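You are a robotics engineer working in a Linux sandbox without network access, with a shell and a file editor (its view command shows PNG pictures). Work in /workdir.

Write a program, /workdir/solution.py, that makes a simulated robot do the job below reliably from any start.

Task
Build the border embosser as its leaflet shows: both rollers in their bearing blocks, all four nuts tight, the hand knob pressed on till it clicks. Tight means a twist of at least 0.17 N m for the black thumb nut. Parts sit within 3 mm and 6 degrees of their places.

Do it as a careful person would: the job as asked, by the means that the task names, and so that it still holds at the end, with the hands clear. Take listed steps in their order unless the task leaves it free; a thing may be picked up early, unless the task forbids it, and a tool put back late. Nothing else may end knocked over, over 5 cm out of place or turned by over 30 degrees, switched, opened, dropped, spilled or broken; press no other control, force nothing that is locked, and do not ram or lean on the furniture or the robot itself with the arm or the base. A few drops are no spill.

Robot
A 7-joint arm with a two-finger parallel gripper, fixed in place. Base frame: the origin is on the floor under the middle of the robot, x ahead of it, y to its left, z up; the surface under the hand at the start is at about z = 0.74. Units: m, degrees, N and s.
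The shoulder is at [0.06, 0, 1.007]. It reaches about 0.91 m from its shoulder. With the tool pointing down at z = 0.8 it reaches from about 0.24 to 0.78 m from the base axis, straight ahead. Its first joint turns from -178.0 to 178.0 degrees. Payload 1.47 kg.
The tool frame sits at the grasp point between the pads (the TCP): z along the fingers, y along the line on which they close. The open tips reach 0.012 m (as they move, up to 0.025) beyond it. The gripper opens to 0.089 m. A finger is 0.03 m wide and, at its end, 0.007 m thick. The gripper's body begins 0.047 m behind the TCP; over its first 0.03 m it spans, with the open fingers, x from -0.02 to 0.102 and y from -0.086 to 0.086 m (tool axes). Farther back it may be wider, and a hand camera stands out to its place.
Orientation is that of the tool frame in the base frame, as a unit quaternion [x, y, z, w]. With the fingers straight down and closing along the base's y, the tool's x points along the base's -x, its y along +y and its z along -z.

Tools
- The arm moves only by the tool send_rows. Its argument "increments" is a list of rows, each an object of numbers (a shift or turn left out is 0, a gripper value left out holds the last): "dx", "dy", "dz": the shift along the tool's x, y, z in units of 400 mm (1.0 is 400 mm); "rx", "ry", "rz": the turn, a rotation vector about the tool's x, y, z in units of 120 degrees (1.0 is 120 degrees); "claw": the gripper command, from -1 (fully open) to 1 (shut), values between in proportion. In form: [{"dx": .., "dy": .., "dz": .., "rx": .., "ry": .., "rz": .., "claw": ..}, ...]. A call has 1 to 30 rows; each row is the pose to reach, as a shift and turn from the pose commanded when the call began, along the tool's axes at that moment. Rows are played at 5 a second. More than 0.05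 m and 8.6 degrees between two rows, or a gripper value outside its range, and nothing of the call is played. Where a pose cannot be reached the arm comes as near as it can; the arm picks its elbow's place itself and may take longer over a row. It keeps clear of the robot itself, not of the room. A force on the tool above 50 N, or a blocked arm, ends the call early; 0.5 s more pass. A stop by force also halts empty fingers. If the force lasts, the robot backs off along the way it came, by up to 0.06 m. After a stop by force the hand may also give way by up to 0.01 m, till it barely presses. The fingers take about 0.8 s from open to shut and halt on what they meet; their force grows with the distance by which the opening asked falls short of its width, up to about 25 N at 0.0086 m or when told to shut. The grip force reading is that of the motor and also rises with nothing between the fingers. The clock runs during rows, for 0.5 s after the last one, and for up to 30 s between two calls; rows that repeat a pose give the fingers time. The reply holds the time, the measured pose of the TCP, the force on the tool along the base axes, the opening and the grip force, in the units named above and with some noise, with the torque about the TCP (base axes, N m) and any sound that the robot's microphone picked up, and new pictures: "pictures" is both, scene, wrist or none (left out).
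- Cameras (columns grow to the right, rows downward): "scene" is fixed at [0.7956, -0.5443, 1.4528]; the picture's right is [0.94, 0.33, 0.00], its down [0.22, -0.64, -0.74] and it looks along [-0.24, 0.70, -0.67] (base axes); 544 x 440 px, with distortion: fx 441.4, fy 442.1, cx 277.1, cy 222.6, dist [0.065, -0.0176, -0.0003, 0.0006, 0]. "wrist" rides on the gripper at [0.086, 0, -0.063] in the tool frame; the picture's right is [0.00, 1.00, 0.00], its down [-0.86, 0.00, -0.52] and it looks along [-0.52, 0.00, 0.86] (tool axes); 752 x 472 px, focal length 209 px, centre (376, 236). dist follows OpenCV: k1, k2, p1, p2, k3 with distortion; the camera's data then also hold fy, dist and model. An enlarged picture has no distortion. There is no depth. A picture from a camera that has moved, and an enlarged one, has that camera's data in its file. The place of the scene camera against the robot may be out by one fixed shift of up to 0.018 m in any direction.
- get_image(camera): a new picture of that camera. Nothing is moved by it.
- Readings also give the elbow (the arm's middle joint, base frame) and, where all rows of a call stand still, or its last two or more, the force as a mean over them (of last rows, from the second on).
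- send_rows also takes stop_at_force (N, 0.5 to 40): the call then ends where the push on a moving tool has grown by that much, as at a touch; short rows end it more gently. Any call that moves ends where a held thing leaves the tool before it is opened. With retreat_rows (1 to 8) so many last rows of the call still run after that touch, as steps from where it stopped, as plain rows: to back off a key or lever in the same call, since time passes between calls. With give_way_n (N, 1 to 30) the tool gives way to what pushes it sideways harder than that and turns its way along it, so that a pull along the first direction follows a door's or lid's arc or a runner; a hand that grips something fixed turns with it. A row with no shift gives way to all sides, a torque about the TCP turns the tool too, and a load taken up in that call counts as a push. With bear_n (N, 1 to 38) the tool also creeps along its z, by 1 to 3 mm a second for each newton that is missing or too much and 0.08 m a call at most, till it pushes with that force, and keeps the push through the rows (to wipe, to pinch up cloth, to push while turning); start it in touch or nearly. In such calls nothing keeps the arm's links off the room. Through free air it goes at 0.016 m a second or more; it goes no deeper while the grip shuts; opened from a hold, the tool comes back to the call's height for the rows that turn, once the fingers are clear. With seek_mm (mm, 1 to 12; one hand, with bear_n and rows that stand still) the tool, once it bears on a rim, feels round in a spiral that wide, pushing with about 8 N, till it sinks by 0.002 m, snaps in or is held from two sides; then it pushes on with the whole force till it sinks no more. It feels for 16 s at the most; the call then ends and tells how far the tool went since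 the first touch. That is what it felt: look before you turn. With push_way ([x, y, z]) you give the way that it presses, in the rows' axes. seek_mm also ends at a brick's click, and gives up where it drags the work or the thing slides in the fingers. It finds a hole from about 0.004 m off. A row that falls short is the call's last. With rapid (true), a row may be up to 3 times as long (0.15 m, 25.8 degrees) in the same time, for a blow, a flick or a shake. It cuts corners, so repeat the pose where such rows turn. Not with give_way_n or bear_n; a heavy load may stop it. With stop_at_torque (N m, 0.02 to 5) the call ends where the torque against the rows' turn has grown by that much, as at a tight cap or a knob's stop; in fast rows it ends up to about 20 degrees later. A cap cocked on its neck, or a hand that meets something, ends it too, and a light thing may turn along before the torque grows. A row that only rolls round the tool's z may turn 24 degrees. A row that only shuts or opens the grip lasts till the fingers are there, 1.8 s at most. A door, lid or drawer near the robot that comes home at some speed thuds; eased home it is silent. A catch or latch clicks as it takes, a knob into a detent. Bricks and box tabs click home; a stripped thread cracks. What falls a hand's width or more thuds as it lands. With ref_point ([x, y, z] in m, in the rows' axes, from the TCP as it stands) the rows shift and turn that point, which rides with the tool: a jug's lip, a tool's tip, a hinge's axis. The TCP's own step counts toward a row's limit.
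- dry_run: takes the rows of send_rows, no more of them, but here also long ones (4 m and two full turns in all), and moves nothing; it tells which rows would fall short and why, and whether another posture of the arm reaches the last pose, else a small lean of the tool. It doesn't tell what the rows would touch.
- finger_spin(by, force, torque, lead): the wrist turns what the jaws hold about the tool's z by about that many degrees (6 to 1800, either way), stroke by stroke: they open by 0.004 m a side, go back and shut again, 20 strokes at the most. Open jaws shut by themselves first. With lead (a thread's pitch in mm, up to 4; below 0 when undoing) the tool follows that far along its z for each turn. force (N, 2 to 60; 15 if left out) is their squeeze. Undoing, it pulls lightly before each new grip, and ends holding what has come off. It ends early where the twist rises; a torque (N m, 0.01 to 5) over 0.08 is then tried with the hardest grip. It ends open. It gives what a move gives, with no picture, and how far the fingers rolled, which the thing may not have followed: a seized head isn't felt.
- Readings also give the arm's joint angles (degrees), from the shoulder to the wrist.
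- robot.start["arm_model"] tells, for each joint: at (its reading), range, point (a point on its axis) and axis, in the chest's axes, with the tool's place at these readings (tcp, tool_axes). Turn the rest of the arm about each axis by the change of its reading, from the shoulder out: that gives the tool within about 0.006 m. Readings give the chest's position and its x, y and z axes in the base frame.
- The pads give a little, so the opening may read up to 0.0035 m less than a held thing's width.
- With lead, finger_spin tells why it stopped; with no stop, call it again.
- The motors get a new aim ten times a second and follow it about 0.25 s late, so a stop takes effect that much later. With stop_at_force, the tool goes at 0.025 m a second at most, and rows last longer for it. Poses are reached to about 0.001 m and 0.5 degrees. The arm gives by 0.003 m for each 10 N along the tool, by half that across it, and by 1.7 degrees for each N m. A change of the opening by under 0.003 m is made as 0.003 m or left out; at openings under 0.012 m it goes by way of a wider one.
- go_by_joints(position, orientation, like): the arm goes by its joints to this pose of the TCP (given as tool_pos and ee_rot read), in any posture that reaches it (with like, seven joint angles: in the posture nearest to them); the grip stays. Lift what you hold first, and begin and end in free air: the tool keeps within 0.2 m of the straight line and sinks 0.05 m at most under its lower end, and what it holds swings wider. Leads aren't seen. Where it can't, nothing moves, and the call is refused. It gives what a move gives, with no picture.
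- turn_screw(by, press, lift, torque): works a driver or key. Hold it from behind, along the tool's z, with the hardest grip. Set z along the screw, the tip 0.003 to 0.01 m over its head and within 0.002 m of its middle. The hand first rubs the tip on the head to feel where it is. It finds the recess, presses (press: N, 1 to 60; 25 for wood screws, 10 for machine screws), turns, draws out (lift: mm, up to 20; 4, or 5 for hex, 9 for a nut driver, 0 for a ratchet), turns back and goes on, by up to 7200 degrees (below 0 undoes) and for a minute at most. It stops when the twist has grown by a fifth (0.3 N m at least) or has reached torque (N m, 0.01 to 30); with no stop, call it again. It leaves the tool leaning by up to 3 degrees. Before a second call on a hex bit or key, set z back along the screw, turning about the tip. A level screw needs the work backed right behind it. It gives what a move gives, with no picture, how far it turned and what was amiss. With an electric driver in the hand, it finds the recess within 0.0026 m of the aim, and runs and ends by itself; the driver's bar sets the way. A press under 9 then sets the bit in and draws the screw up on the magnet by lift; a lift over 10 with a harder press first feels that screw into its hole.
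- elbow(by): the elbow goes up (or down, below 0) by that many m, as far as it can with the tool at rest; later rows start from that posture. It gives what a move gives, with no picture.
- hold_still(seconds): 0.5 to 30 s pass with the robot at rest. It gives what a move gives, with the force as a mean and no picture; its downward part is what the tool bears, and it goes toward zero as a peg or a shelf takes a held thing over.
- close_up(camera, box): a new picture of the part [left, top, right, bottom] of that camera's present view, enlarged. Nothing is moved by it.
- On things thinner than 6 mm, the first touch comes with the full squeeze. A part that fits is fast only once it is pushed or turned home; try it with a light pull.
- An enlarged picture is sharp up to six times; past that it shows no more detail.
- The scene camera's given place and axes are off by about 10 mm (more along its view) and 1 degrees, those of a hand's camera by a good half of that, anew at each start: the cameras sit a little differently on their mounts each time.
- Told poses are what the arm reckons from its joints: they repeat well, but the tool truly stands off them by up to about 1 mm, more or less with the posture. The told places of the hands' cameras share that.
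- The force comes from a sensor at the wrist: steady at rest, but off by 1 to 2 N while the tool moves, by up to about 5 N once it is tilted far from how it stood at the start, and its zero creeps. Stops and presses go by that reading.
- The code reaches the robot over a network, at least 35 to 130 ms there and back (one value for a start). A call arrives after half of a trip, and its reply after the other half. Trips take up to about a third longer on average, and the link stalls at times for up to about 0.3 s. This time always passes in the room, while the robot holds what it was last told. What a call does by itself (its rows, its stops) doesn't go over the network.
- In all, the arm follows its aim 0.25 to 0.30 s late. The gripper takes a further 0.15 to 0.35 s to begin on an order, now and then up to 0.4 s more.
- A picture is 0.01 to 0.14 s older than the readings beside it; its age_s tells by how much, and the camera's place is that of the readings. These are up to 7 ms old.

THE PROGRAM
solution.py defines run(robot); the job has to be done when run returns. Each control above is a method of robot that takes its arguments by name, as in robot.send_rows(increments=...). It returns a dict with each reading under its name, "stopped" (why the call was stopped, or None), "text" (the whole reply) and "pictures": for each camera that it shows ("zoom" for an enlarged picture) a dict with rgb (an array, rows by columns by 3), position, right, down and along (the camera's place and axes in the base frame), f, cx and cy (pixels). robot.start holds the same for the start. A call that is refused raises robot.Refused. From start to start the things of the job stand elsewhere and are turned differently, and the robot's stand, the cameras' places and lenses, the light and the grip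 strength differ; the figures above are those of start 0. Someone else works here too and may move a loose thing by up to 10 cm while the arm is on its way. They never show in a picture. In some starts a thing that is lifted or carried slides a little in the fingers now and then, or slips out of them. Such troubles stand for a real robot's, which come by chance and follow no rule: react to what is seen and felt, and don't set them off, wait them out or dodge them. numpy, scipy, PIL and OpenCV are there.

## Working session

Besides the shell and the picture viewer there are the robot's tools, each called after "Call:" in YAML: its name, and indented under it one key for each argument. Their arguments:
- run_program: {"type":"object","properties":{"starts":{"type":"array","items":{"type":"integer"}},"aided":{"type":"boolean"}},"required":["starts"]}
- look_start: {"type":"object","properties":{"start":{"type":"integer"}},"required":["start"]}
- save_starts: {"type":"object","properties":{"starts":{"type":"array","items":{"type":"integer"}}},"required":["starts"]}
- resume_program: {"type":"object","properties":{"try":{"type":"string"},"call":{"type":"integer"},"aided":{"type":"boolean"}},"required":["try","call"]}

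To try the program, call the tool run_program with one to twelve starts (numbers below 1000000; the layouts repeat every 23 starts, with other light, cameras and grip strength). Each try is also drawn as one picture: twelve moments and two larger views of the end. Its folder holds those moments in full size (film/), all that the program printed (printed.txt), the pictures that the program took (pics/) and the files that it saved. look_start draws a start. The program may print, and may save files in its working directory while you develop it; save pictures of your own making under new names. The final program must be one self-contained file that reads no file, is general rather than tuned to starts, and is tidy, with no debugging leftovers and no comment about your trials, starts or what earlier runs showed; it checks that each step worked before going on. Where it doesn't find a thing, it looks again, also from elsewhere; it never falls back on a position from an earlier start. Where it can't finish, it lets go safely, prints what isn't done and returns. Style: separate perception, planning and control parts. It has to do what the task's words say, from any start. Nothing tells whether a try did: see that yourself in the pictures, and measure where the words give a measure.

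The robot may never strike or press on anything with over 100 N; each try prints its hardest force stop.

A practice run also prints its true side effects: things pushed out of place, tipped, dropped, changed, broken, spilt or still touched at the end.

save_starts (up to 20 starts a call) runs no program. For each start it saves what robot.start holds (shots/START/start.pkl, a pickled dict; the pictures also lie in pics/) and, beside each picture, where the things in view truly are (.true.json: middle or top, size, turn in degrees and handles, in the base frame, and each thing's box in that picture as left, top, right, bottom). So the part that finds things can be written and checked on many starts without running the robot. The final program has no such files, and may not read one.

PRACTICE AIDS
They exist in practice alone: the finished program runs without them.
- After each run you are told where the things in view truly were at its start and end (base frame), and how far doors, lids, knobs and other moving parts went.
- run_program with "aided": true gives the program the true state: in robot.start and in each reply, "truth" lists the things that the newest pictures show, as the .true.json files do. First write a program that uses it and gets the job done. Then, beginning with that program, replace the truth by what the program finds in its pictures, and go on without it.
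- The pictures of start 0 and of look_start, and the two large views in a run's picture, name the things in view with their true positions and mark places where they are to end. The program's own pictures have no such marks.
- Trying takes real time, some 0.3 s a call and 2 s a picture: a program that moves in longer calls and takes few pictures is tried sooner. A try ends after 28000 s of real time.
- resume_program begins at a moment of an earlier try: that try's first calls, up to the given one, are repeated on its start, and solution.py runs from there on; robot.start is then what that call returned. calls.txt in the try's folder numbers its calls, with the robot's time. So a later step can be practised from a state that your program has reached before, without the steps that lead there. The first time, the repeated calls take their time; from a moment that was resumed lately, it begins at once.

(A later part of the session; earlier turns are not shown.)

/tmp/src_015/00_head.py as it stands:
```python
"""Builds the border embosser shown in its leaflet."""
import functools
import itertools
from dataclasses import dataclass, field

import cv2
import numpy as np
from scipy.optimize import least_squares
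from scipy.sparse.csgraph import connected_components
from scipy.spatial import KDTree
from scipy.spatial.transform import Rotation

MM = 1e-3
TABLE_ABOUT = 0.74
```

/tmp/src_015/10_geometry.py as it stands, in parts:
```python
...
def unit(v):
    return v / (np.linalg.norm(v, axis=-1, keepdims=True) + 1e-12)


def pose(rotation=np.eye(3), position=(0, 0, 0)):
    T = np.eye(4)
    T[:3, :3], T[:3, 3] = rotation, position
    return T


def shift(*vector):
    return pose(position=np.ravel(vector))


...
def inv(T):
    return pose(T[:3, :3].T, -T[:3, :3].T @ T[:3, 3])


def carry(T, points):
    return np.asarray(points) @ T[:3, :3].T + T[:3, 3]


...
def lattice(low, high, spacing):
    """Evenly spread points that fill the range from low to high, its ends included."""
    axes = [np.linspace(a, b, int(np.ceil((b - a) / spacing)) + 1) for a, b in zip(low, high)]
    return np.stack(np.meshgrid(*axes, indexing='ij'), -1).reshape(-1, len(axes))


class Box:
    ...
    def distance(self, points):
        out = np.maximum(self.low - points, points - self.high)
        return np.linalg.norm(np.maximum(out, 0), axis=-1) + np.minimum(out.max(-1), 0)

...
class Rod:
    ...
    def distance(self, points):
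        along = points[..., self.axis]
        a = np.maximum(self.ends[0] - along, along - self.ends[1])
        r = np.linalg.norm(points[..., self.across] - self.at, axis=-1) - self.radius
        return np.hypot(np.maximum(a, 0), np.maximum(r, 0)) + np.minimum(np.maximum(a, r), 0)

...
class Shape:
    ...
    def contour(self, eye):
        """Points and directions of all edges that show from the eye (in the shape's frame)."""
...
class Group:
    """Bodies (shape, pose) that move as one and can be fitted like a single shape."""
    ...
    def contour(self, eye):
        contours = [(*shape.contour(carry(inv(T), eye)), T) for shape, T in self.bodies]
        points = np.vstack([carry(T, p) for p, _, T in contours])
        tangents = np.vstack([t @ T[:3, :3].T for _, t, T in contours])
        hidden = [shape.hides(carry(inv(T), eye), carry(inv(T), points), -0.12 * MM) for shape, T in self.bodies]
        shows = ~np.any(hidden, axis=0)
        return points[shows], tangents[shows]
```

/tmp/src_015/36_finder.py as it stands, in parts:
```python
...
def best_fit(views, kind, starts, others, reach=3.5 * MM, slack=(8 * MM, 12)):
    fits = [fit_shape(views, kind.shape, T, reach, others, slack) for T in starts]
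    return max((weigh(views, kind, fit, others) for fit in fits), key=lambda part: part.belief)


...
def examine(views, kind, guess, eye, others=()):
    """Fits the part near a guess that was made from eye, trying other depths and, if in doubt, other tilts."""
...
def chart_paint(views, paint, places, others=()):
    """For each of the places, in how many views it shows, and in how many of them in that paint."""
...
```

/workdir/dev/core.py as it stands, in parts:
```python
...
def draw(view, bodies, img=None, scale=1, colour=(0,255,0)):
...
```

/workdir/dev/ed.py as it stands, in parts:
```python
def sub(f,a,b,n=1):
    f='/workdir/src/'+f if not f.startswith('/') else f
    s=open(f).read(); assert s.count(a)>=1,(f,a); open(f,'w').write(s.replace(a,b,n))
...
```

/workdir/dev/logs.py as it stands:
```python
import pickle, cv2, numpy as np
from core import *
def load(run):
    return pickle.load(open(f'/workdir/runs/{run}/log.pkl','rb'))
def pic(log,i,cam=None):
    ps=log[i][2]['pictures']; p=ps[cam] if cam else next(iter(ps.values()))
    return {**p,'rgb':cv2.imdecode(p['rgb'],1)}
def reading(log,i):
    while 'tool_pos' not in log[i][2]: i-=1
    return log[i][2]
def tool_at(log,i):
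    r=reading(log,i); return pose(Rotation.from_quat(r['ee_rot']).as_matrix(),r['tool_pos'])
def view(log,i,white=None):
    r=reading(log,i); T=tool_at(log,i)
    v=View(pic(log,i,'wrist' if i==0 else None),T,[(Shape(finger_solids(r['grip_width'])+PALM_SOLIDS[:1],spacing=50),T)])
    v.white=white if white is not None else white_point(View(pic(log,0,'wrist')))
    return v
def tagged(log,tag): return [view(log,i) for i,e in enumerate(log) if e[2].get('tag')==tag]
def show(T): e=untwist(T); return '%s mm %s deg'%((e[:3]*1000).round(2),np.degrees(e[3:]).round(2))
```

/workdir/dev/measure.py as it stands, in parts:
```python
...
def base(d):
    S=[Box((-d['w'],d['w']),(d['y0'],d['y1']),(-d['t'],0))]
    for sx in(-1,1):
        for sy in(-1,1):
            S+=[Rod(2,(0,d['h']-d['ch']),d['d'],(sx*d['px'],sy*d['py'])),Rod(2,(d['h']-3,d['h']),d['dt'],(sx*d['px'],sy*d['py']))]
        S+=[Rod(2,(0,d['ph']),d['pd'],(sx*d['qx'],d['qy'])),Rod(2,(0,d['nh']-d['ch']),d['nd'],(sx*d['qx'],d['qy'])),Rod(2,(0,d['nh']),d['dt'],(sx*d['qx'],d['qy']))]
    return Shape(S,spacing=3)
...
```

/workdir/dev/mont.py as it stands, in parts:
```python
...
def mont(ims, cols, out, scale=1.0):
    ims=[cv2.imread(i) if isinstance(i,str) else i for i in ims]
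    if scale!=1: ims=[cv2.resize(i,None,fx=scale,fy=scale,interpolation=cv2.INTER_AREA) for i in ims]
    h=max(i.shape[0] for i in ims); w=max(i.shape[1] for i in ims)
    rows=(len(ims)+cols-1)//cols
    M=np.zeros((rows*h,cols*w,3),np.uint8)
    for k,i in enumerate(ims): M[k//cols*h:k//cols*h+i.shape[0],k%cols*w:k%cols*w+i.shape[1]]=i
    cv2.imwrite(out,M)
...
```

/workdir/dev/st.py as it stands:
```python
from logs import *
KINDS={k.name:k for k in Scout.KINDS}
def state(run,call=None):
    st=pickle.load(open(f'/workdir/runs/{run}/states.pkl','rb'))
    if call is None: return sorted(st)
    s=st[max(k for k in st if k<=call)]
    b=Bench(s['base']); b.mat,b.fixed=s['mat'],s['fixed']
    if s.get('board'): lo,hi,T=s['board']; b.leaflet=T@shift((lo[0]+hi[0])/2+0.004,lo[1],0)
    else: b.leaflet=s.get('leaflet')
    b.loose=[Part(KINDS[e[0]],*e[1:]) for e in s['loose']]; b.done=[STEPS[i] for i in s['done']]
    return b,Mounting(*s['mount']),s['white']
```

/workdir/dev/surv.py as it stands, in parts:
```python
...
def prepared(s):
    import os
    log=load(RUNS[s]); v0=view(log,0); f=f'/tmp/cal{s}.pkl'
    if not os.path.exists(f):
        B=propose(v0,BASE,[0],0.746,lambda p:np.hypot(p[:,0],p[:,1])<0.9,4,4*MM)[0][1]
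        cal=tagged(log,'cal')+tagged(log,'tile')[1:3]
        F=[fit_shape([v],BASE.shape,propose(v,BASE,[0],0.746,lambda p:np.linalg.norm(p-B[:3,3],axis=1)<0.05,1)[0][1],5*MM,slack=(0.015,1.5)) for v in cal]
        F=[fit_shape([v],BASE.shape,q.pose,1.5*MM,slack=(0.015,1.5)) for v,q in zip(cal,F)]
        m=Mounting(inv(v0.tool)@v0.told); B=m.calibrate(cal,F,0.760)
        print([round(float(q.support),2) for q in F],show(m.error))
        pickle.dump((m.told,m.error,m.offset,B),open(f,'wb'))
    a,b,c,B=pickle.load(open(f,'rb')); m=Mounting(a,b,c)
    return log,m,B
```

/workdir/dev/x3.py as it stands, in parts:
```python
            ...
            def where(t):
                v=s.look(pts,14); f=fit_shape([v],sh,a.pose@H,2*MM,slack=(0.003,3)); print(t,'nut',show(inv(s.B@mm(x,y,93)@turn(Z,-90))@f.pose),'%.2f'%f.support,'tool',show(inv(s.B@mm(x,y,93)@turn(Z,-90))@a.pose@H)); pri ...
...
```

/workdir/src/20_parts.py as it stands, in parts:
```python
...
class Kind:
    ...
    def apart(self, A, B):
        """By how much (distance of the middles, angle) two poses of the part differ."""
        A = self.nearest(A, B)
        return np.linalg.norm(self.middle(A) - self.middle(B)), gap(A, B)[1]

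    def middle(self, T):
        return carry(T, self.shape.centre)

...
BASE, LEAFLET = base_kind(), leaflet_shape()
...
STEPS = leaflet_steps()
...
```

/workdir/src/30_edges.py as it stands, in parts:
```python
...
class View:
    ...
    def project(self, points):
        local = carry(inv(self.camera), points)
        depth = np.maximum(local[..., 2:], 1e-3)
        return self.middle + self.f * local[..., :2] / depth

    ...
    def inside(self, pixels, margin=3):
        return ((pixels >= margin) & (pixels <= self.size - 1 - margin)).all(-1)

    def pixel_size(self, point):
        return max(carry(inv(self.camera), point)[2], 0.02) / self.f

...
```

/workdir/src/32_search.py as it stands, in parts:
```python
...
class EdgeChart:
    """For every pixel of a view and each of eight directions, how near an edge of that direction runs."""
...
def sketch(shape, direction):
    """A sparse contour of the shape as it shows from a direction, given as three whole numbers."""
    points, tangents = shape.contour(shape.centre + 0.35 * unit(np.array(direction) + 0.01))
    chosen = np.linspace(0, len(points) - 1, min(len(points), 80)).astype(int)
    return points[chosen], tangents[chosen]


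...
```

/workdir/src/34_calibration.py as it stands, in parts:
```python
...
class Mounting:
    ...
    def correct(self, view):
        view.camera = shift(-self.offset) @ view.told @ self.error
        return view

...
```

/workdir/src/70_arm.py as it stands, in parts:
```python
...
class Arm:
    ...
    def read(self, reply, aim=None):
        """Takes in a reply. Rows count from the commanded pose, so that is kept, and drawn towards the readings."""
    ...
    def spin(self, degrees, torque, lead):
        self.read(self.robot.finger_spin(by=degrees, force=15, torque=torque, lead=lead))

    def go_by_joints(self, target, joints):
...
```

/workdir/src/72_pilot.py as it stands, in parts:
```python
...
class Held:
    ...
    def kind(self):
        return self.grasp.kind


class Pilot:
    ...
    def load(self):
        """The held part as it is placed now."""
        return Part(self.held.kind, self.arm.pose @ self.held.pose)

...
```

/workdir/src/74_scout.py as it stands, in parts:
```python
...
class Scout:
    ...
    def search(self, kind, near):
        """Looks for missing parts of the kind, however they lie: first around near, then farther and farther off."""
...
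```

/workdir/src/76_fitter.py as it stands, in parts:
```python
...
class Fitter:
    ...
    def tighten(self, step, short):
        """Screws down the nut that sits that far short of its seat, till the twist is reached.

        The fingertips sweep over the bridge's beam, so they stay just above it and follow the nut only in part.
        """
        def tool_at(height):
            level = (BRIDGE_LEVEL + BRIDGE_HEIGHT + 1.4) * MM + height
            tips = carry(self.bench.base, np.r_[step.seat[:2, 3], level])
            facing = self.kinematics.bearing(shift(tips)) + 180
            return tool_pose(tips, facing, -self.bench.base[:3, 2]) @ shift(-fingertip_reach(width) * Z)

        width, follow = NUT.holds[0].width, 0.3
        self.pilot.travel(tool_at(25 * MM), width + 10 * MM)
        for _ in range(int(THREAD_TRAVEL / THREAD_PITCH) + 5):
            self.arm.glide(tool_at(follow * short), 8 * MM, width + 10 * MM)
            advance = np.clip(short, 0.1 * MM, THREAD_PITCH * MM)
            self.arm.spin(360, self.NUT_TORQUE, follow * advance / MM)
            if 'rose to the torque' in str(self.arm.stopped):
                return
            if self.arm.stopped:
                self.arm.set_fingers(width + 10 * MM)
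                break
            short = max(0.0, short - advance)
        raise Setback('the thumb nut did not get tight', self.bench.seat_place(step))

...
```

```bash
cd /workdir/dev; python3 - <<'E'
from st import *
for r in range(1,7):
    run=f'023_start{r}'; log=load(run)
    drops=[l.split() for l in open(f'/workdir/runs/{run}/printed.txt') if l.startswith('DROP')]
    for d in drops:
        i,c=int(d[2]),int(d[4]); b,m,w=state(run,c); kind=STEPS[i].kind
        pics=[k for k in range(c,min(len(log),c+40)) if log[k][2].get('pictures')]
        out=None
        for k in pics[:6]:
            tr=log[k][2].get('truth') or []
            c_=[(carry(inv(b.base),np.array(t['centre']))*1000).round() for t in tr if 'centre' in t and kind.name.split()[-1] in t['name'] and (kind.name.split()[0] in t['name'])]
            c_=[x for x in c_ if min([np.linalg.norm(x-s.kind.middle(s.seat)*1000) for s in b.done if s.kind is kind]+[99])>6 and abs(x[0])<170 and -160<x[1]<120]
            if c_: out=c_; break
        print(run,i,kind.name,c,out,pics[:8])
print(log[pics[1]][2]['truth'][:3])
E
```

```text
023_start1 2 rubber roller 81 [array([90.,  1., 26.])] [88, 89, 91, 94, 96, 98, 100, 102]
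023_start2 10 spacer 239 [array([111., -23.,  -8.])] [245, 246, 248, 250, 252, 259, 260, 269]
023_start2 11 spacer 277 [array([-43.,  33.,   5.])] [283, 284, 286, 288, 291, 292, 294, 296]
023_start3 4 white bearing block 118 [array([-63.,   3., 115.])] [124, 125, 127, 129, 131, 133, 135, 137]
023_start3 8 blue bearing block 296 [array([37., 77.,  0.])] [302, 303, 305, 307, 309, 315, 316, 325]
023_start4 4 white bearing block 118 [array([-129.,  -23.,    1.])] [124, 125, 127, 129, 131, 137, 138, 148]
023_start4 6 gold roller 178 [array([150.,   3.,   2.])] [184, 185, 187, 189, 191, 197, 198, 209]
023_start4 8 blue bearing block 239 [array([  46., -143.,   -6.])] [245, 246, 248, 250, 252, 264, 265, 267]
023_start4 14 thumb nut 436 None [442, 443, 445, 447, 449, 455, 456, 467]
023_start4 15 thumb nut 493 [array([134., -22.,  -3.])] [499, 500, 502, 504, 506, 508, 510, 516]
023_start4 16 thumb nut 555 [array([-55., 103., -13.])] [561, 562, 564, 566, 568, 575, 576, 578]
023_start5 5 white bearing block 141 [array([ -4., -15.,  54.])] [147, 148, 150, 152, 155, 156, 158, 160]
023_start5 8 blue bearing block 239 [array([ 15., -56.,  46.])] [245, 246, 248, 250, 252, 254, 256, 258]
023_start6 2 rubber roller 77 [array([26.,  1., 29.])] [83, 84, 86, 88, 90, 97, 98, 107]
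023_start6 3 feed plate 115 [array([ -25., -111.,   -1.])] [121, 122, 124, 126, 128, 134, 135, 147]
023_start6 7 blue bearing block 219 [array([-122.,   17.,   -6.])] [225, 226, 228, 230, 240, 241, 243, 249]
023_start6 11 spacer 341 [array([93., 60., -7.])] [347, 348, 350, 352, 354, 360, 361, 372]
023_start6 16 thumb nut 509 None [515, 516, 518, 520, 523, 524, 526, 528]
[{'name': 'black bearing block', 'centre': [0.472, 0.388, 0.772], 'size': [0.016, 0.078, 0.024], 'yaw': 135.0, 'tilt': 0, 'foot_top_z': [0.76, 0.784]}, {'name': 'black bearing block', 'centre': [0.558, 0.302, 0.772], 'size': [0.016, 0.078, 0.024], 'yaw': 135.0, 'tilt': 0, 'foot_top_z': [0.76, 0.784]}, {'name': 'white bearing block', 'centre': [0.557, 0.303, 0.799], 'size': [0.016, 0.078, 0.031], 'yaw': 135.0, 'tilt': 0, 'foot_top_z': [0.784, 0.815]}]
```

```bash
cd /workdir/dev; python3 - <<'E'
from ed import *
sub('00_head.py','import itertools\n','import itertools\nimport re\n')
sub('70_arm.py','''        self.read(self.robot.finger_spin(by=degrees, force=15, torque=torque, lead=lead))
''','''        """Turns what stands between the fingers. Returns the twist at which that was stopped, or 0."""
        self.read(self.robot.finger_spin(by=degrees, force=15, torque=torque, lead=lead))
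        told = re.search(r'at about ([\\d.]+) N m', str(self.stopped))
        return torque if 'rose to the torque' in str(self.stopped) else float(told[1]) if told else 0.0
''')
sub('76_fitter.py','''            self.arm.spin(360, self.NUT_TORQUE, follow * advance / MM)
            if 'rose to the torque' in str(self.arm.stopped):
''','''            if self.arm.spin(360, self.NUT_TORQUE, follow * advance / MM) > 0.9 * self.NUT_TORQUE:
''')
E
cat > stray.py <<'E'
from st import *
def paint_volume(views, kind, places, assembly):
    """For each place, how strongly the views say that it is filled by something new in the kind's paint."""
    votes = np.zeros(len(places))
    likely = np.flatnonzero(chart_paint(views, kind.paint, places)[1] >= 2)
    votes[:] = -1.0
    alike = [part.body for part in assembly if part.kind.paint == kind.paint]
    others = [part.body for part in assembly]
    near = places[likely]
    total = np.zeros(len(near))
    for view in views:
        shows, painted = chart_paint([view], kind.paint, near, others)
        new = chart_paint([view], kind.paint, view.eye + 5 * (near - view.eye), alike)[1] if alike else painted
        total += 0.3 * painted + 0.7 * new * painted - 1.5 * (shows - painted)
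    room = np.min([shape.distance(carry(inv(T), near)) for shape, T in others], axis=0)
    votes[likely] = np.where(room > -MM, np.maximum(total / len(views), -1), -1)
    return votes

def find_stray(views, kind, base, assembly, dbg=None):
    spacing = 3 * MM
    low, high = np.array([-150, -135, -12]) * MM, np.array([150, 105, 138]) * MM
    grid = lattice(low, high + 1e-9 - spacing * 0.01, spacing)
    dims = [len(np.unique(grid[:, k])) for k in range(3)]
    votes = paint_volume(views, kind, carry(base, grid), assembly)
    rng = np.random.default_rng(0)
    inner = rng.uniform(kind.shape.low, kind.shape.high, (4000, 3))
    inner = inner[np.min([s.distance(inner) for s in kind.shape.solids if s.painted], axis=0) < -0.7 * MM][:100] - kind.shape.centre
    volume = votes.reshape(dims)
    def score(turns, middles):
        cells = np.round((inner @ turns.as_matrix().transpose(0, 2, 1) + middles[:, None] - low) / spacing).astype(int)
        return volume[tuple(np.clip(cells, 0, np.array(dims) - 1).transpose(2, 0, 1))].mean(1)
    good = np.flatnonzero(votes > 0.2)
    if dbg is not None: dbg.update(volume=volume, good=len(good))
    if not len(good): return []
    n = 20000
    middles, turns = grid[rng.choice(good, n)], Rotation.random(n, rng)
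    keep = np.argsort(-score(turns, middles))[:300]
    middles, turns = middles[keep], turns[keep]
    merit = score(turns, middles)
    for size in np.geomspace(5 * MM, MM, 60):
        m, t = middles + rng.normal(0, size / 2, middles.shape), Rotation.from_rotvec(rng.normal(0, size / kind.shape.radius, middles.shape)) * turns
        s = score(t, m); better = s > merit
        middles[better], merit[better] = m[better], s[better]; turns[better] = t[better]
    starts = []
    for k in np.argsort(-merit):
        T = base @ pose(turns[k].as_matrix(), middles[k]) @ shift(-kind.shape.centre)
        if len(starts) < 30 and not any(np.all(np.less(kind.apart(T, o), (5 * MM, np.degrees(6 * MM / kind.shape.radius)))) for o in starts):
            starts.append(T)
    others = [p.body for p in assembly]
    parts = [best_fit(views, kind, [T], others, 3.5 * MM, (8 * MM, 20)) for T in starts]
    if dbg is not None: dbg.update(starts=starts, parts=parts, merit=merit.max())
    best = max(parts, key=lambda p: p.belief)
    return [examine(views, kind, best.pose, views[0].eye, others)]

if __name__=='__main__':
    import time,sys
    from mont import mont
    cases=[('023_start1',2,81,(90,1,26)),('023_start2',11,277,(-43,33,5)),('023_start3',4,118,(-63,3,115)),('023_start5',5,141,(-4,-15,54)),('023_start5',8,239,(15,-56,46)),('023_start6',2,77,(26,1,29)),('023_start6',16,509,None),('023_start4',14,436,None)]
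    ims=[]
    for ci in map(int,sys.argv[1:]):
        run,i,c,true=cases[ci]
        log=load(run); b,m,w=state(run,c+4); kind=STEPS[i].kind
        end=next((k for k in range(c+8,len(log)) if log[k][0]=='send_rows' and log[k][1]['increments'][0].get('claw',-1)>0.99),len(log))
        vs=[m.correct(view(log,k,w)) for k in range(c+2,min(end,c+45)) if log[k][2].get('pictures')]
        ctr=carry(b.base,(0,-0.015,0.04))
        vs=[v for v in vs if v.inside(v.project(carry(b.base,BASE.shape.corners))).mean()>0.8 and v.inside(v.project(ctr))]
        vs=sorted(vs,key=lambda v:v.pixel_size(ctr))[:4]
        t0=time.time(); d={}; out=find_stray(vs,kind,b.base,b.assembly,d)
        print(run,kind.name,true,'views',[(carry(inv(b.base),v.eye)*1000).round().tolist() for v in vs],'good',d['good'],'merit',d.get('merit'),'%.0fs'%(time.time()-t0))
        for p in out: print('  ->',(carry(inv(b.base),p.middle)*1000).round(),'%.2f'%p.belief,[round(float(q.belief),2) for q in d['parts']])
        for v in vs[:3]:
            im=draw(v,[p.body for p in out],scale=2); u=(v.project(out[0].middle if out else ctr)*2).astype(int); r=int(0.07/v.pixel_size(ctr)*2)
            im=cv2.getRectSubPix(im,(2*r,2*r),(float(u[0]),float(u[1]))); ims.append(cv2.resize((255*(im/255.)**0.6).astype(np.uint8),(320,320),interpolation=cv2.INTER_AREA))
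    mont(ims,6,'/workdir/view/a.png',1)
E
python3 stray.py 0 1 2 3 4 5 6 7
```

```text
023_start1 rubber roller (90, 1, 26) views [[-6.0, -49.0, 264.0], [-5.0, -50.0, 265.0], [141.0, -84.0, 251.0], [127.0, -52.0, 252.0]] good 33074 merit 0.98625 6s
  -> [113.  -8.   5.] 0.35 [0.25, 0.31, 0.27, 0.29, 0.29, 0.3, 0.3, 0.28, 0.29, 0.35, 0.33, 0.36, 0.27, 0.3, 0.3, 0.33, 0.27, 0.32, 0.31, 0.28, 0.28, 0.3, 0.31, 0.34, 0.32, 0.36, 0.32, 0.29, 0.32, 0.29]
023_start2 spacer (-43, 33, 5) views [[-121.0, -32.0, 263.0], [-120.0, -32.0, 265.0], [-121.0, -32.0, 264.0], [20.0, -38.0, 250.0]] good 85 merit 0.05799999999999999 4s
  -> [55. 26. 82.] 0.77 [0.33, 0.38, 0.35, 0.39, 0.3, 0.47, 0.6, 0.76, 0.31, 0.38, 0.28, 0.41, 0.31, 0.48, 0.54, 0.45, 0.32, 0.43]
023_start3 white bearing block (-63, 3, 115) views [[-123.0, -54.0, 278.0], [63.0, -72.0, 264.0], [8.0, -46.0, 264.0], [-89.0, -29.0, 263.0]] good 85655 merit 0.99375 7s
  -> [-69.  90.  -2.] 0.32 [0.2, 0.19, 0.15, 0.16, 0.23, 0.16, 0.16, 0.28, 0.18, 0.17, 0.28, 0.29, 0.14, 0.16, 0.18, 0.09, 0.25, 0.19, 0.14, 0.15, 0.17, 0.27, 0.22, 0.16, 0.2, 0.14, 0.16, 0.33, 0.16, 0.26]
023_start5 white bearing block (-4, -15, 54) views [[114.0, -48.0, 266.0], [115.0, -48.0, 267.0], [115.0, -49.0, 267.0], [63.0, -60.0, 253.0]] good 57237 merit 1.0 7s
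  -> [-75.  94.   6.] 0.54 [0.11, 0.14, 0.11, 0.11, 0.13, 0.06, 0.17, 0.32, 0.46, 0.3, 0.07, 0.12, 0.13, 0.08, 0.13, 0.22, 0.16, 0.19, 0.13, 0.15, 0.5, 0.2, 0.17, 0.12, 0.14, 0.21, 0.21, 0.31, 0.09, 0.19]
023_start5 blue bearing block (15, -56, 46) views [[113.0, -49.0, 267.0], [82.0, -78.0, 253.0], [66.0, -66.0, 253.0], [-73.0, -39.0, 253.0]] good 3768 merit 1.0 6s
  -> [ 16. -55.  46.] 0.88 [0.6, 0.42, 0.53, 0.42, 0.74, 0.74, 0.6, 0.6, 0.32, 0.55, 0.68, 0.74, 0.37, 0.39, 0.54, 0.43, 0.62, 0.87, 0.88, 0.37, 0.45, 0.42, 0.5, 0.88, 0.37, 0.6, 0.43, 0.6, 0.37, 0.54]
023_start6 rubber roller (26, 1, 29) views [[4.0, -55.0, 281.0], [4.0, -55.0, 281.0], [104.0, -49.0, 267.0], [-51.0, -10.0, 266.0]] good 25543 merit 0.9904999999999999 5s
  -> [22. -2. 37.] 0.36 [0.3, 0.3, 0.16, 0.17, 0.24, 0.19, 0.21, 0.2, 0.16, 0.17, 0.17, 0.23, 0.18, 0.18, 0.3, 0.18, 0.3, 0.17, 0.21, 0.22, 0.15, 0.19, 0.22, 0.35, 0.18, 0.17, 0.2, 0.21, 0.19, 0.18]
023_start6 thumb nut None views [[-112.0, -23.0, 281.0], [-113.0, -24.0, 281.0], [56.0, -122.0, 267.0], [79.0, -69.0, 266.0]] good 15185 merit 1.0 9s
  -> [  7. -46.  46.] 0.88 [0.56, 0.51, 0.5, 0.47, 0.47, 0.5, 0.5, 0.44, 0.48, 0.45, 0.41, 0.42, 0.45, 0.46, 0.53, 0.56, 0.53, 0.46, 0.4, 0.43, 0.52, 0.41, 0.49, 0.48, 0.55, 0.59, 0.45, 0.59, 0.48, 0.5]
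023_start4 thumb nut None views [[-116.0, -75.0, 273.0], [30.0, -66.0, 259.0], [-130.0, -46.0, 259.0]] good 9768 merit 0.9953333333333333 6s
  -> [ 13. -28.  47.] 0.75 [0.44, 0.37, 0.4, 0.37, 0.38, 0.4, 0.45, 0.45, 0.49, 0.36, 0.34, 0.41, 0.45, 0.35, 0.44, 0.4, 0.56, 0.47, 0.31, 0.31, 0.42, 0.32, 0.29, 0.46, 0.45, 0.31, 0.26, 0.28, 0.75, 0.29]
```

View /workdir/view/a.png

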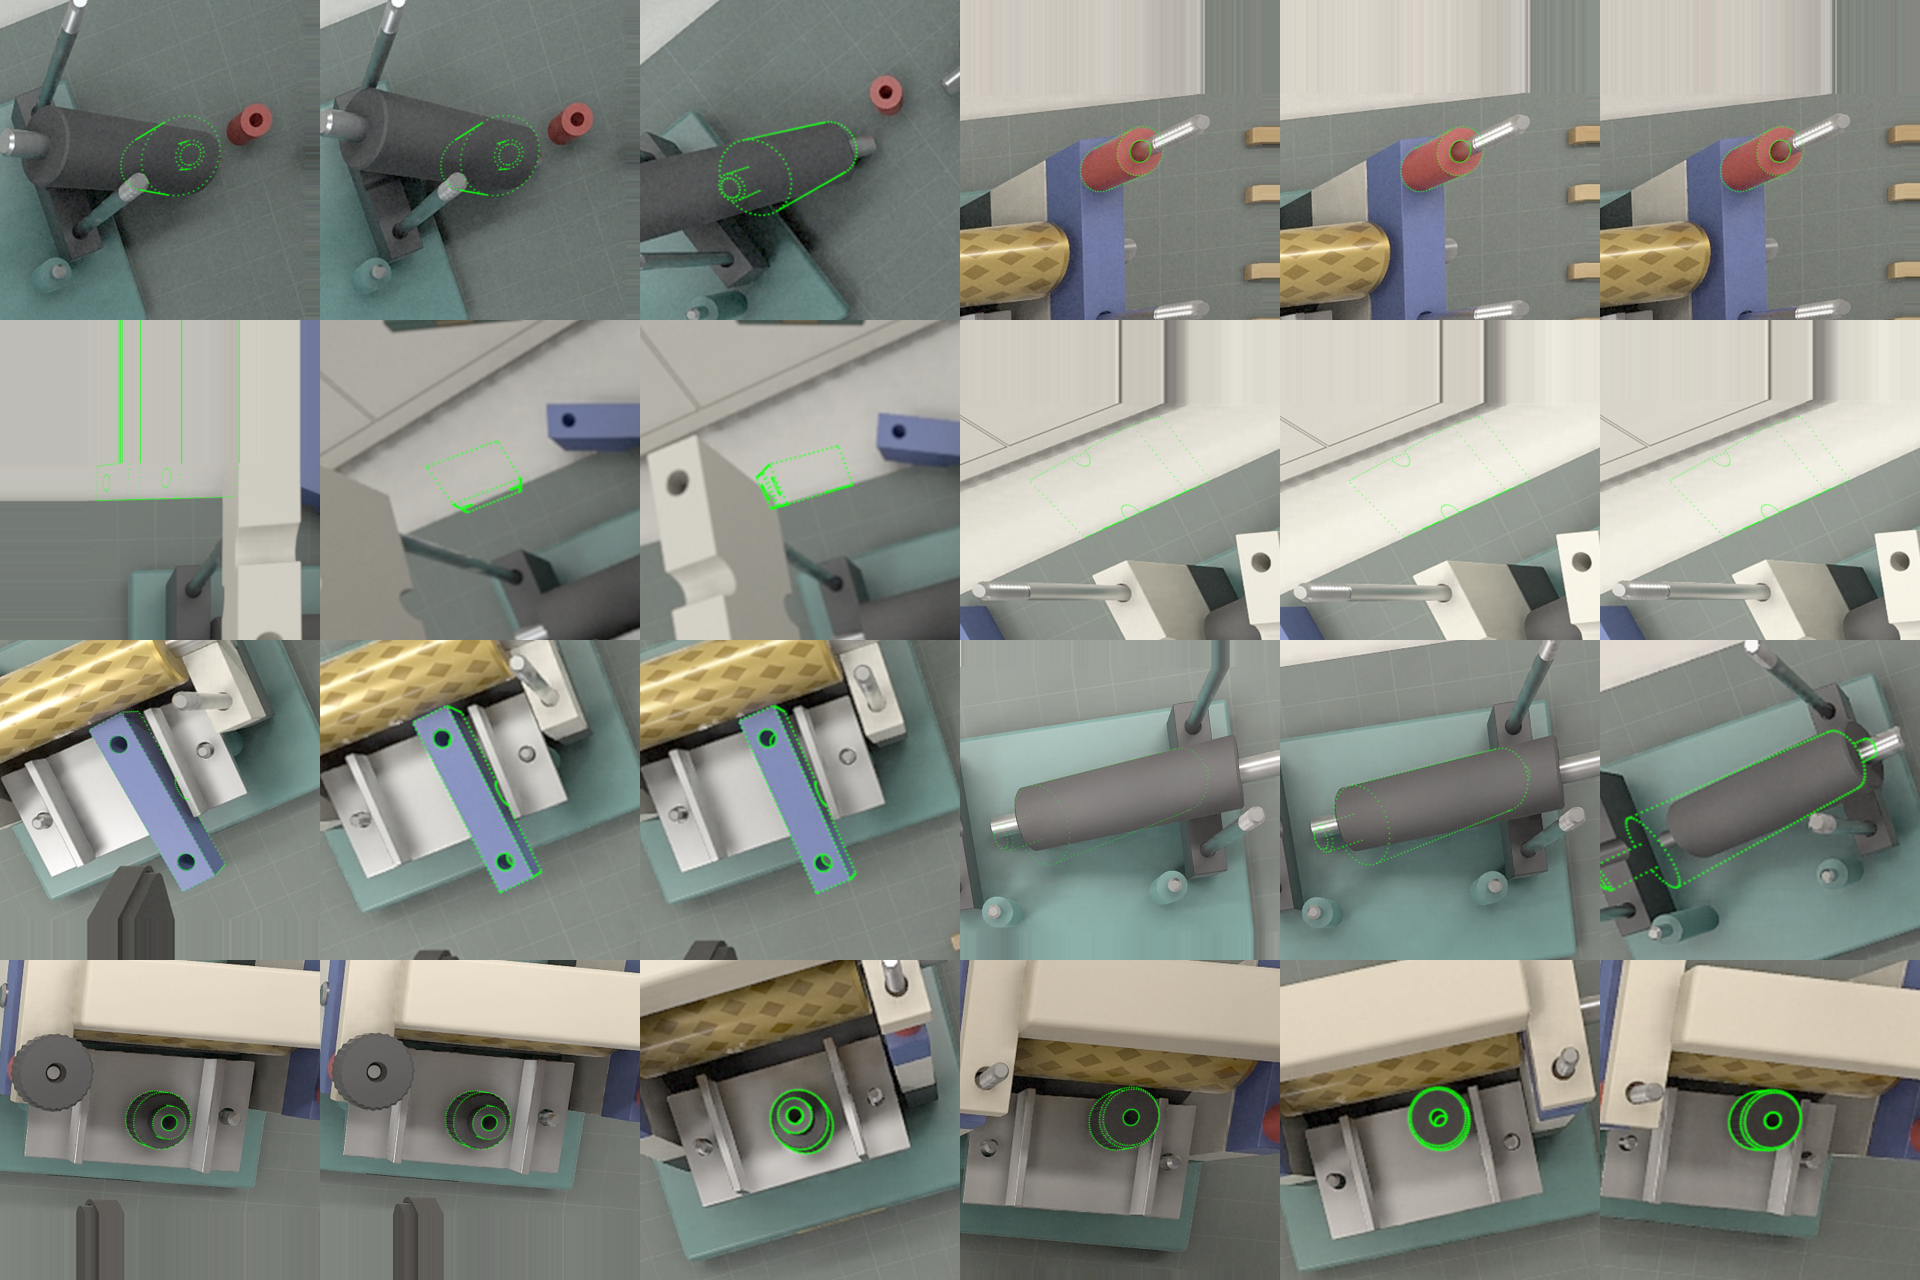

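```bash
cd /workdir/dev; python3 - <<'E'
s=open('stray.py').read()
i=s.index('def paint_volume'); j=s.index("if __name__")
new='''import os
DIRS=[d for d in itertools.product(range(-3,4),repeat=3) if max(map(abs,d))==3]
@functools.lru_cache(maxsize=None)
def table(shape):
    out=[]
    for d in DIRS:
        p,t=sketch(shape,d); k=np.linspace(0,len(p)-1,60).astype(int); out.append((p[k]-shape.centre,t[k]))
    return unit(np.array(DIRS,float)),np.array(out,np.float32)
def edge_score(chart,shape,R,middles):
    view=chart.view; dirs,tab=table(shape)
    k=(np.einsum('nji,nj->ni',R,view.eye-middles)@dirs.T).argmax(1)
    w=tab[k]@R.transpose(0,2,1)[:,None].astype(np.float32)
    P=w[:,0]+middles[:,None]
    px=view.project(P); al=view.project(P+MM*w[:,1])-px
    layer=np.round(np.arctan2(al[...,1],al[...,0])*8/np.pi).astype(int)%8
    u,v=np.clip((px+0.5)*chart.scale,0,np.array(chart.layers.shape[:0:-1])-1).astype(int).transpose(2,0,1)
    return chart.layers[layer,v,u].mean(1)
def blank(chart,bodies):
    view=chart.view; g=Group(bodies,0.3); p,t=g.contour(view.eye)
    px=view.project(p); al=view.project(p+MM*t)-px
    layer=np.round(np.arctan2(al[...,1],al[...,0])*8/np.pi).astype(int)%8
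    return px,layer
def paint_volume(views, kind, places, assembly):
    others = [part.body for part in assembly]
    votes = np.full(len(places), -1.0)
    likely = np.flatnonzero(chart_paint(views, kind.paint, places)[1] >= 1)
    shows, painted = chart_paint(views, kind.paint, places[likely], others)
    room = np.min([shape.distance(carry(inv(T), places[likely])) for shape, T in others], axis=0)
    votes[likely] = np.where(room > -MM, np.maximum((painted - 2 * (shows - painted)) / (shows + 1), -1), -1)
    return votes, likely[(votes[likely] > 0.2) & (room < 25 * MM)]

def find_stray(views, kind, base, assembly, dbg=None):
    spacing = 3 * MM
    low, high = np.array([-150, -135, -12]) * MM, np.array([150, 105, 138]) * MM
    grid = lattice(low, high + 1e-9 - spacing * 0.01, spacing)
    dims = [len(np.unique(grid[:, k])) for k in range(3)]
    votes, good = paint_volume(views, kind, carry(base, grid), assembly)
    rng = np.random.default_rng(int(os.environ.get('SEED',0)))
    inner = rng.uniform(kind.shape.low, kind.shape.high, (4000, 3))
    inner = inner[np.min([s.distance(inner) for s in kind.shape.solids if s.painted], axis=0) < -0.7 * MM][:40] - kind.shape.centre
    volume = votes.reshape(dims)
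    def fill(R, middles):
        cells = np.round((inner @ R.transpose(0, 2, 1) + middles[:, None] - low) / spacing).astype(int)
        return volume[tuple(np.clip(cells, 0, np.array(dims) - 1).transpose(2, 0, 1))].mean(1)
    def score(charts, R, middles):
        return FW*fill(R, middles) + np.mean([edge_score(c, kind.shape, base[:3,:3] @ R, carry(base, middles)) for c in charts], axis=0)
    FW=float(os.environ.get('FW',0.5))
    if dbg is not None: dbg.update(volume=volume, good=len(good))
    if not len(good): return []
    n = 100000
    middles, R = grid[rng.choice(good, n)], Rotation.random(n, rng).as_matrix()
    keep = np.argsort(-fill(R, middles))[:10000]
    middles, R = middles[keep], R[keep]
    for tolerance, count, rounds in ((6*MM, 1000, 12), (4*MM, 300, 30), (2.5*MM, 100, 40)):
        charts = [EdgeChart(v, v.pixel_size(base[:3,3]+0.04*Z), tolerance) for v in views]
        merit = score(charts, R, middles)
        keep = np.argsort(-merit)[:count]
        middles, R, merit = middles[keep], R[keep], merit[keep]
        for _ in range(rounds):
            size = tolerance * rng.uniform(0.15, 1, (count, 1))
            m, t = middles + rng.normal(0, size, middles.shape), Rotation.from_rotvec(rng.normal(0, 2 * size / kind.shape.radius, middles.shape)).as_matrix() @ R
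            s = score(charts, t, m); better = s > merit
            middles[better], merit[better], R[better] = m[better], s[better], t[better]
    starts = []
    for k in np.argsort(-merit):
        T = base @ pose(R[k], middles[k]) @ shift(-kind.shape.centre)
        if len(starts) < 15 and not any(np.all(np.less(kind.apart(T, o), (5 * MM, np.degrees(6 * MM / kind.shape.radius)))) for o in starts):
            starts.append(T)
    others = [p.body for p in assembly]
    parts = [best_fit(views, kind, [T], others, 3.5 * MM, (8 * MM, 20)) for T in starts]
    if dbg is not None: dbg.update(starts=starts, parts=parts, merit=merit.max())
    best = max(parts, key=lambda p: p.belief)
    return [examine(views, kind, best.pose, views[0].eye, others)]

'''
open('stray.py','w').write(s[:i]+new+s[j:])
E
python3 stray.py 0 1 2 3 4 5 6 7
```

```text
023_start1 rubber roller (90, 1, 26) views [[-6.0, -49.0, 264.0], [-5.0, -50.0, 265.0], [141.0, -84.0, 251.0], [127.0, -52.0, 252.0]] good 14321 merit 0.7960878237088521 7s
  -> [90. -4. 26.] 0.54 [0.54, 0.54, 0.53, 0.41, 0.53, 0.37, 0.43, 0.34, 0.36, 0.38, 0.32, 0.38, 0.37, 0.32, 0.4]
023_start2 spacer (-43, 33, 5) views [[-121.0, -32.0, 263.0], [-120.0, -32.0, 265.0], [-121.0, -32.0, 264.0], [20.0, -38.0, 250.0]] good 312 merit 0.7725516319274902 5s
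  -> [-62. -28.  82.] 0.80 [0.76, 0.45, 0.52, 0.62, 0.79, 0.51, 0.43]
023_start3 white bearing block (-63, 3, 115) views [[-123.0, -54.0, 278.0], [63.0, -72.0, 264.0], [8.0, -46.0, 264.0], [-89.0, -29.0, 263.0]] good 11202 merit 1.0049671030044556 8s
  -> [-63.   3. 114.] 0.79 [0.79, 0.79, 0.31, 0.26, 0.31, 0.3, 0.36, 0.31, 0.32, 0.28, 0.27, 0.28, 0.34, 0.28, 0.37]
023_start5 white bearing block (-4, -15, 54) views [[114.0, -48.0, 266.0], [115.0, -48.0, 267.0], [115.0, -49.0, 267.0], [63.0, -60.0, 253.0]] good 15993 merit 1.038809380531311 7s
  -> [ -3. -14.  54.] 0.91 [0.91, 0.4, 0.42, 0.91, 0.91, 0.91, 0.37, 0.91, 0.91, 0.45, 0.5, 0.5, 0.25, 0.48, 0.45]
023_start5 blue bearing block (15, -56, 46) views [[113.0, -49.0, 267.0], [82.0, -78.0, 253.0], [66.0, -66.0, 253.0], [-73.0, -39.0, 253.0]] good 1837 merit 1.1482424974441527 7s
  -> [ 16. -55.  46.] 0.88 [0.88, 0.88, 0.88, 0.88, 0.88, 0.62, 0.62, 0.88, 0.66, 0.65, 0.74, 0.88, 0.74, 0.74, 0.53]
023_start6 rubber roller (26, 1, 29) views [[4.0, -55.0, 281.0], [4.0, -55.0, 281.0], [104.0, -49.0, 267.0], [-51.0, -10.0, 266.0]] good 12175 merit 0.9892441272735596 7s
  -> [26. -0. 30.] 0.76 [0.76, 0.76, 0.76, 0.76, 0.76, 0.76, 0.76, 0.75, 0.76, 0.64, 0.57, 0.35, 0.39, 0.37, 0.38]
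023_start6 thumb nut None views [[-112.0, -23.0, 281.0], [-113.0, -24.0, 281.0], [56.0, -122.0, 267.0], [79.0, -69.0, 266.0]] good 12747 merit 1.1885469198226928 7s
  -> [  7. -46.  46.] 0.89 [0.89, 0.5, 0.62, 0.7, 0.7, 0.59]
023_start4 thumb nut None views [[-116.0, -75.0, 273.0], [30.0, -66.0, 259.0], [-130.0, -46.0, 259.0]] good 10098 merit 1.1478859782218933 6s
  -> [ 13. -28.  47.] 0.75 [0.75, 0.75, 0.75, 0.75, 0.63, 0.49, 0.75]
```

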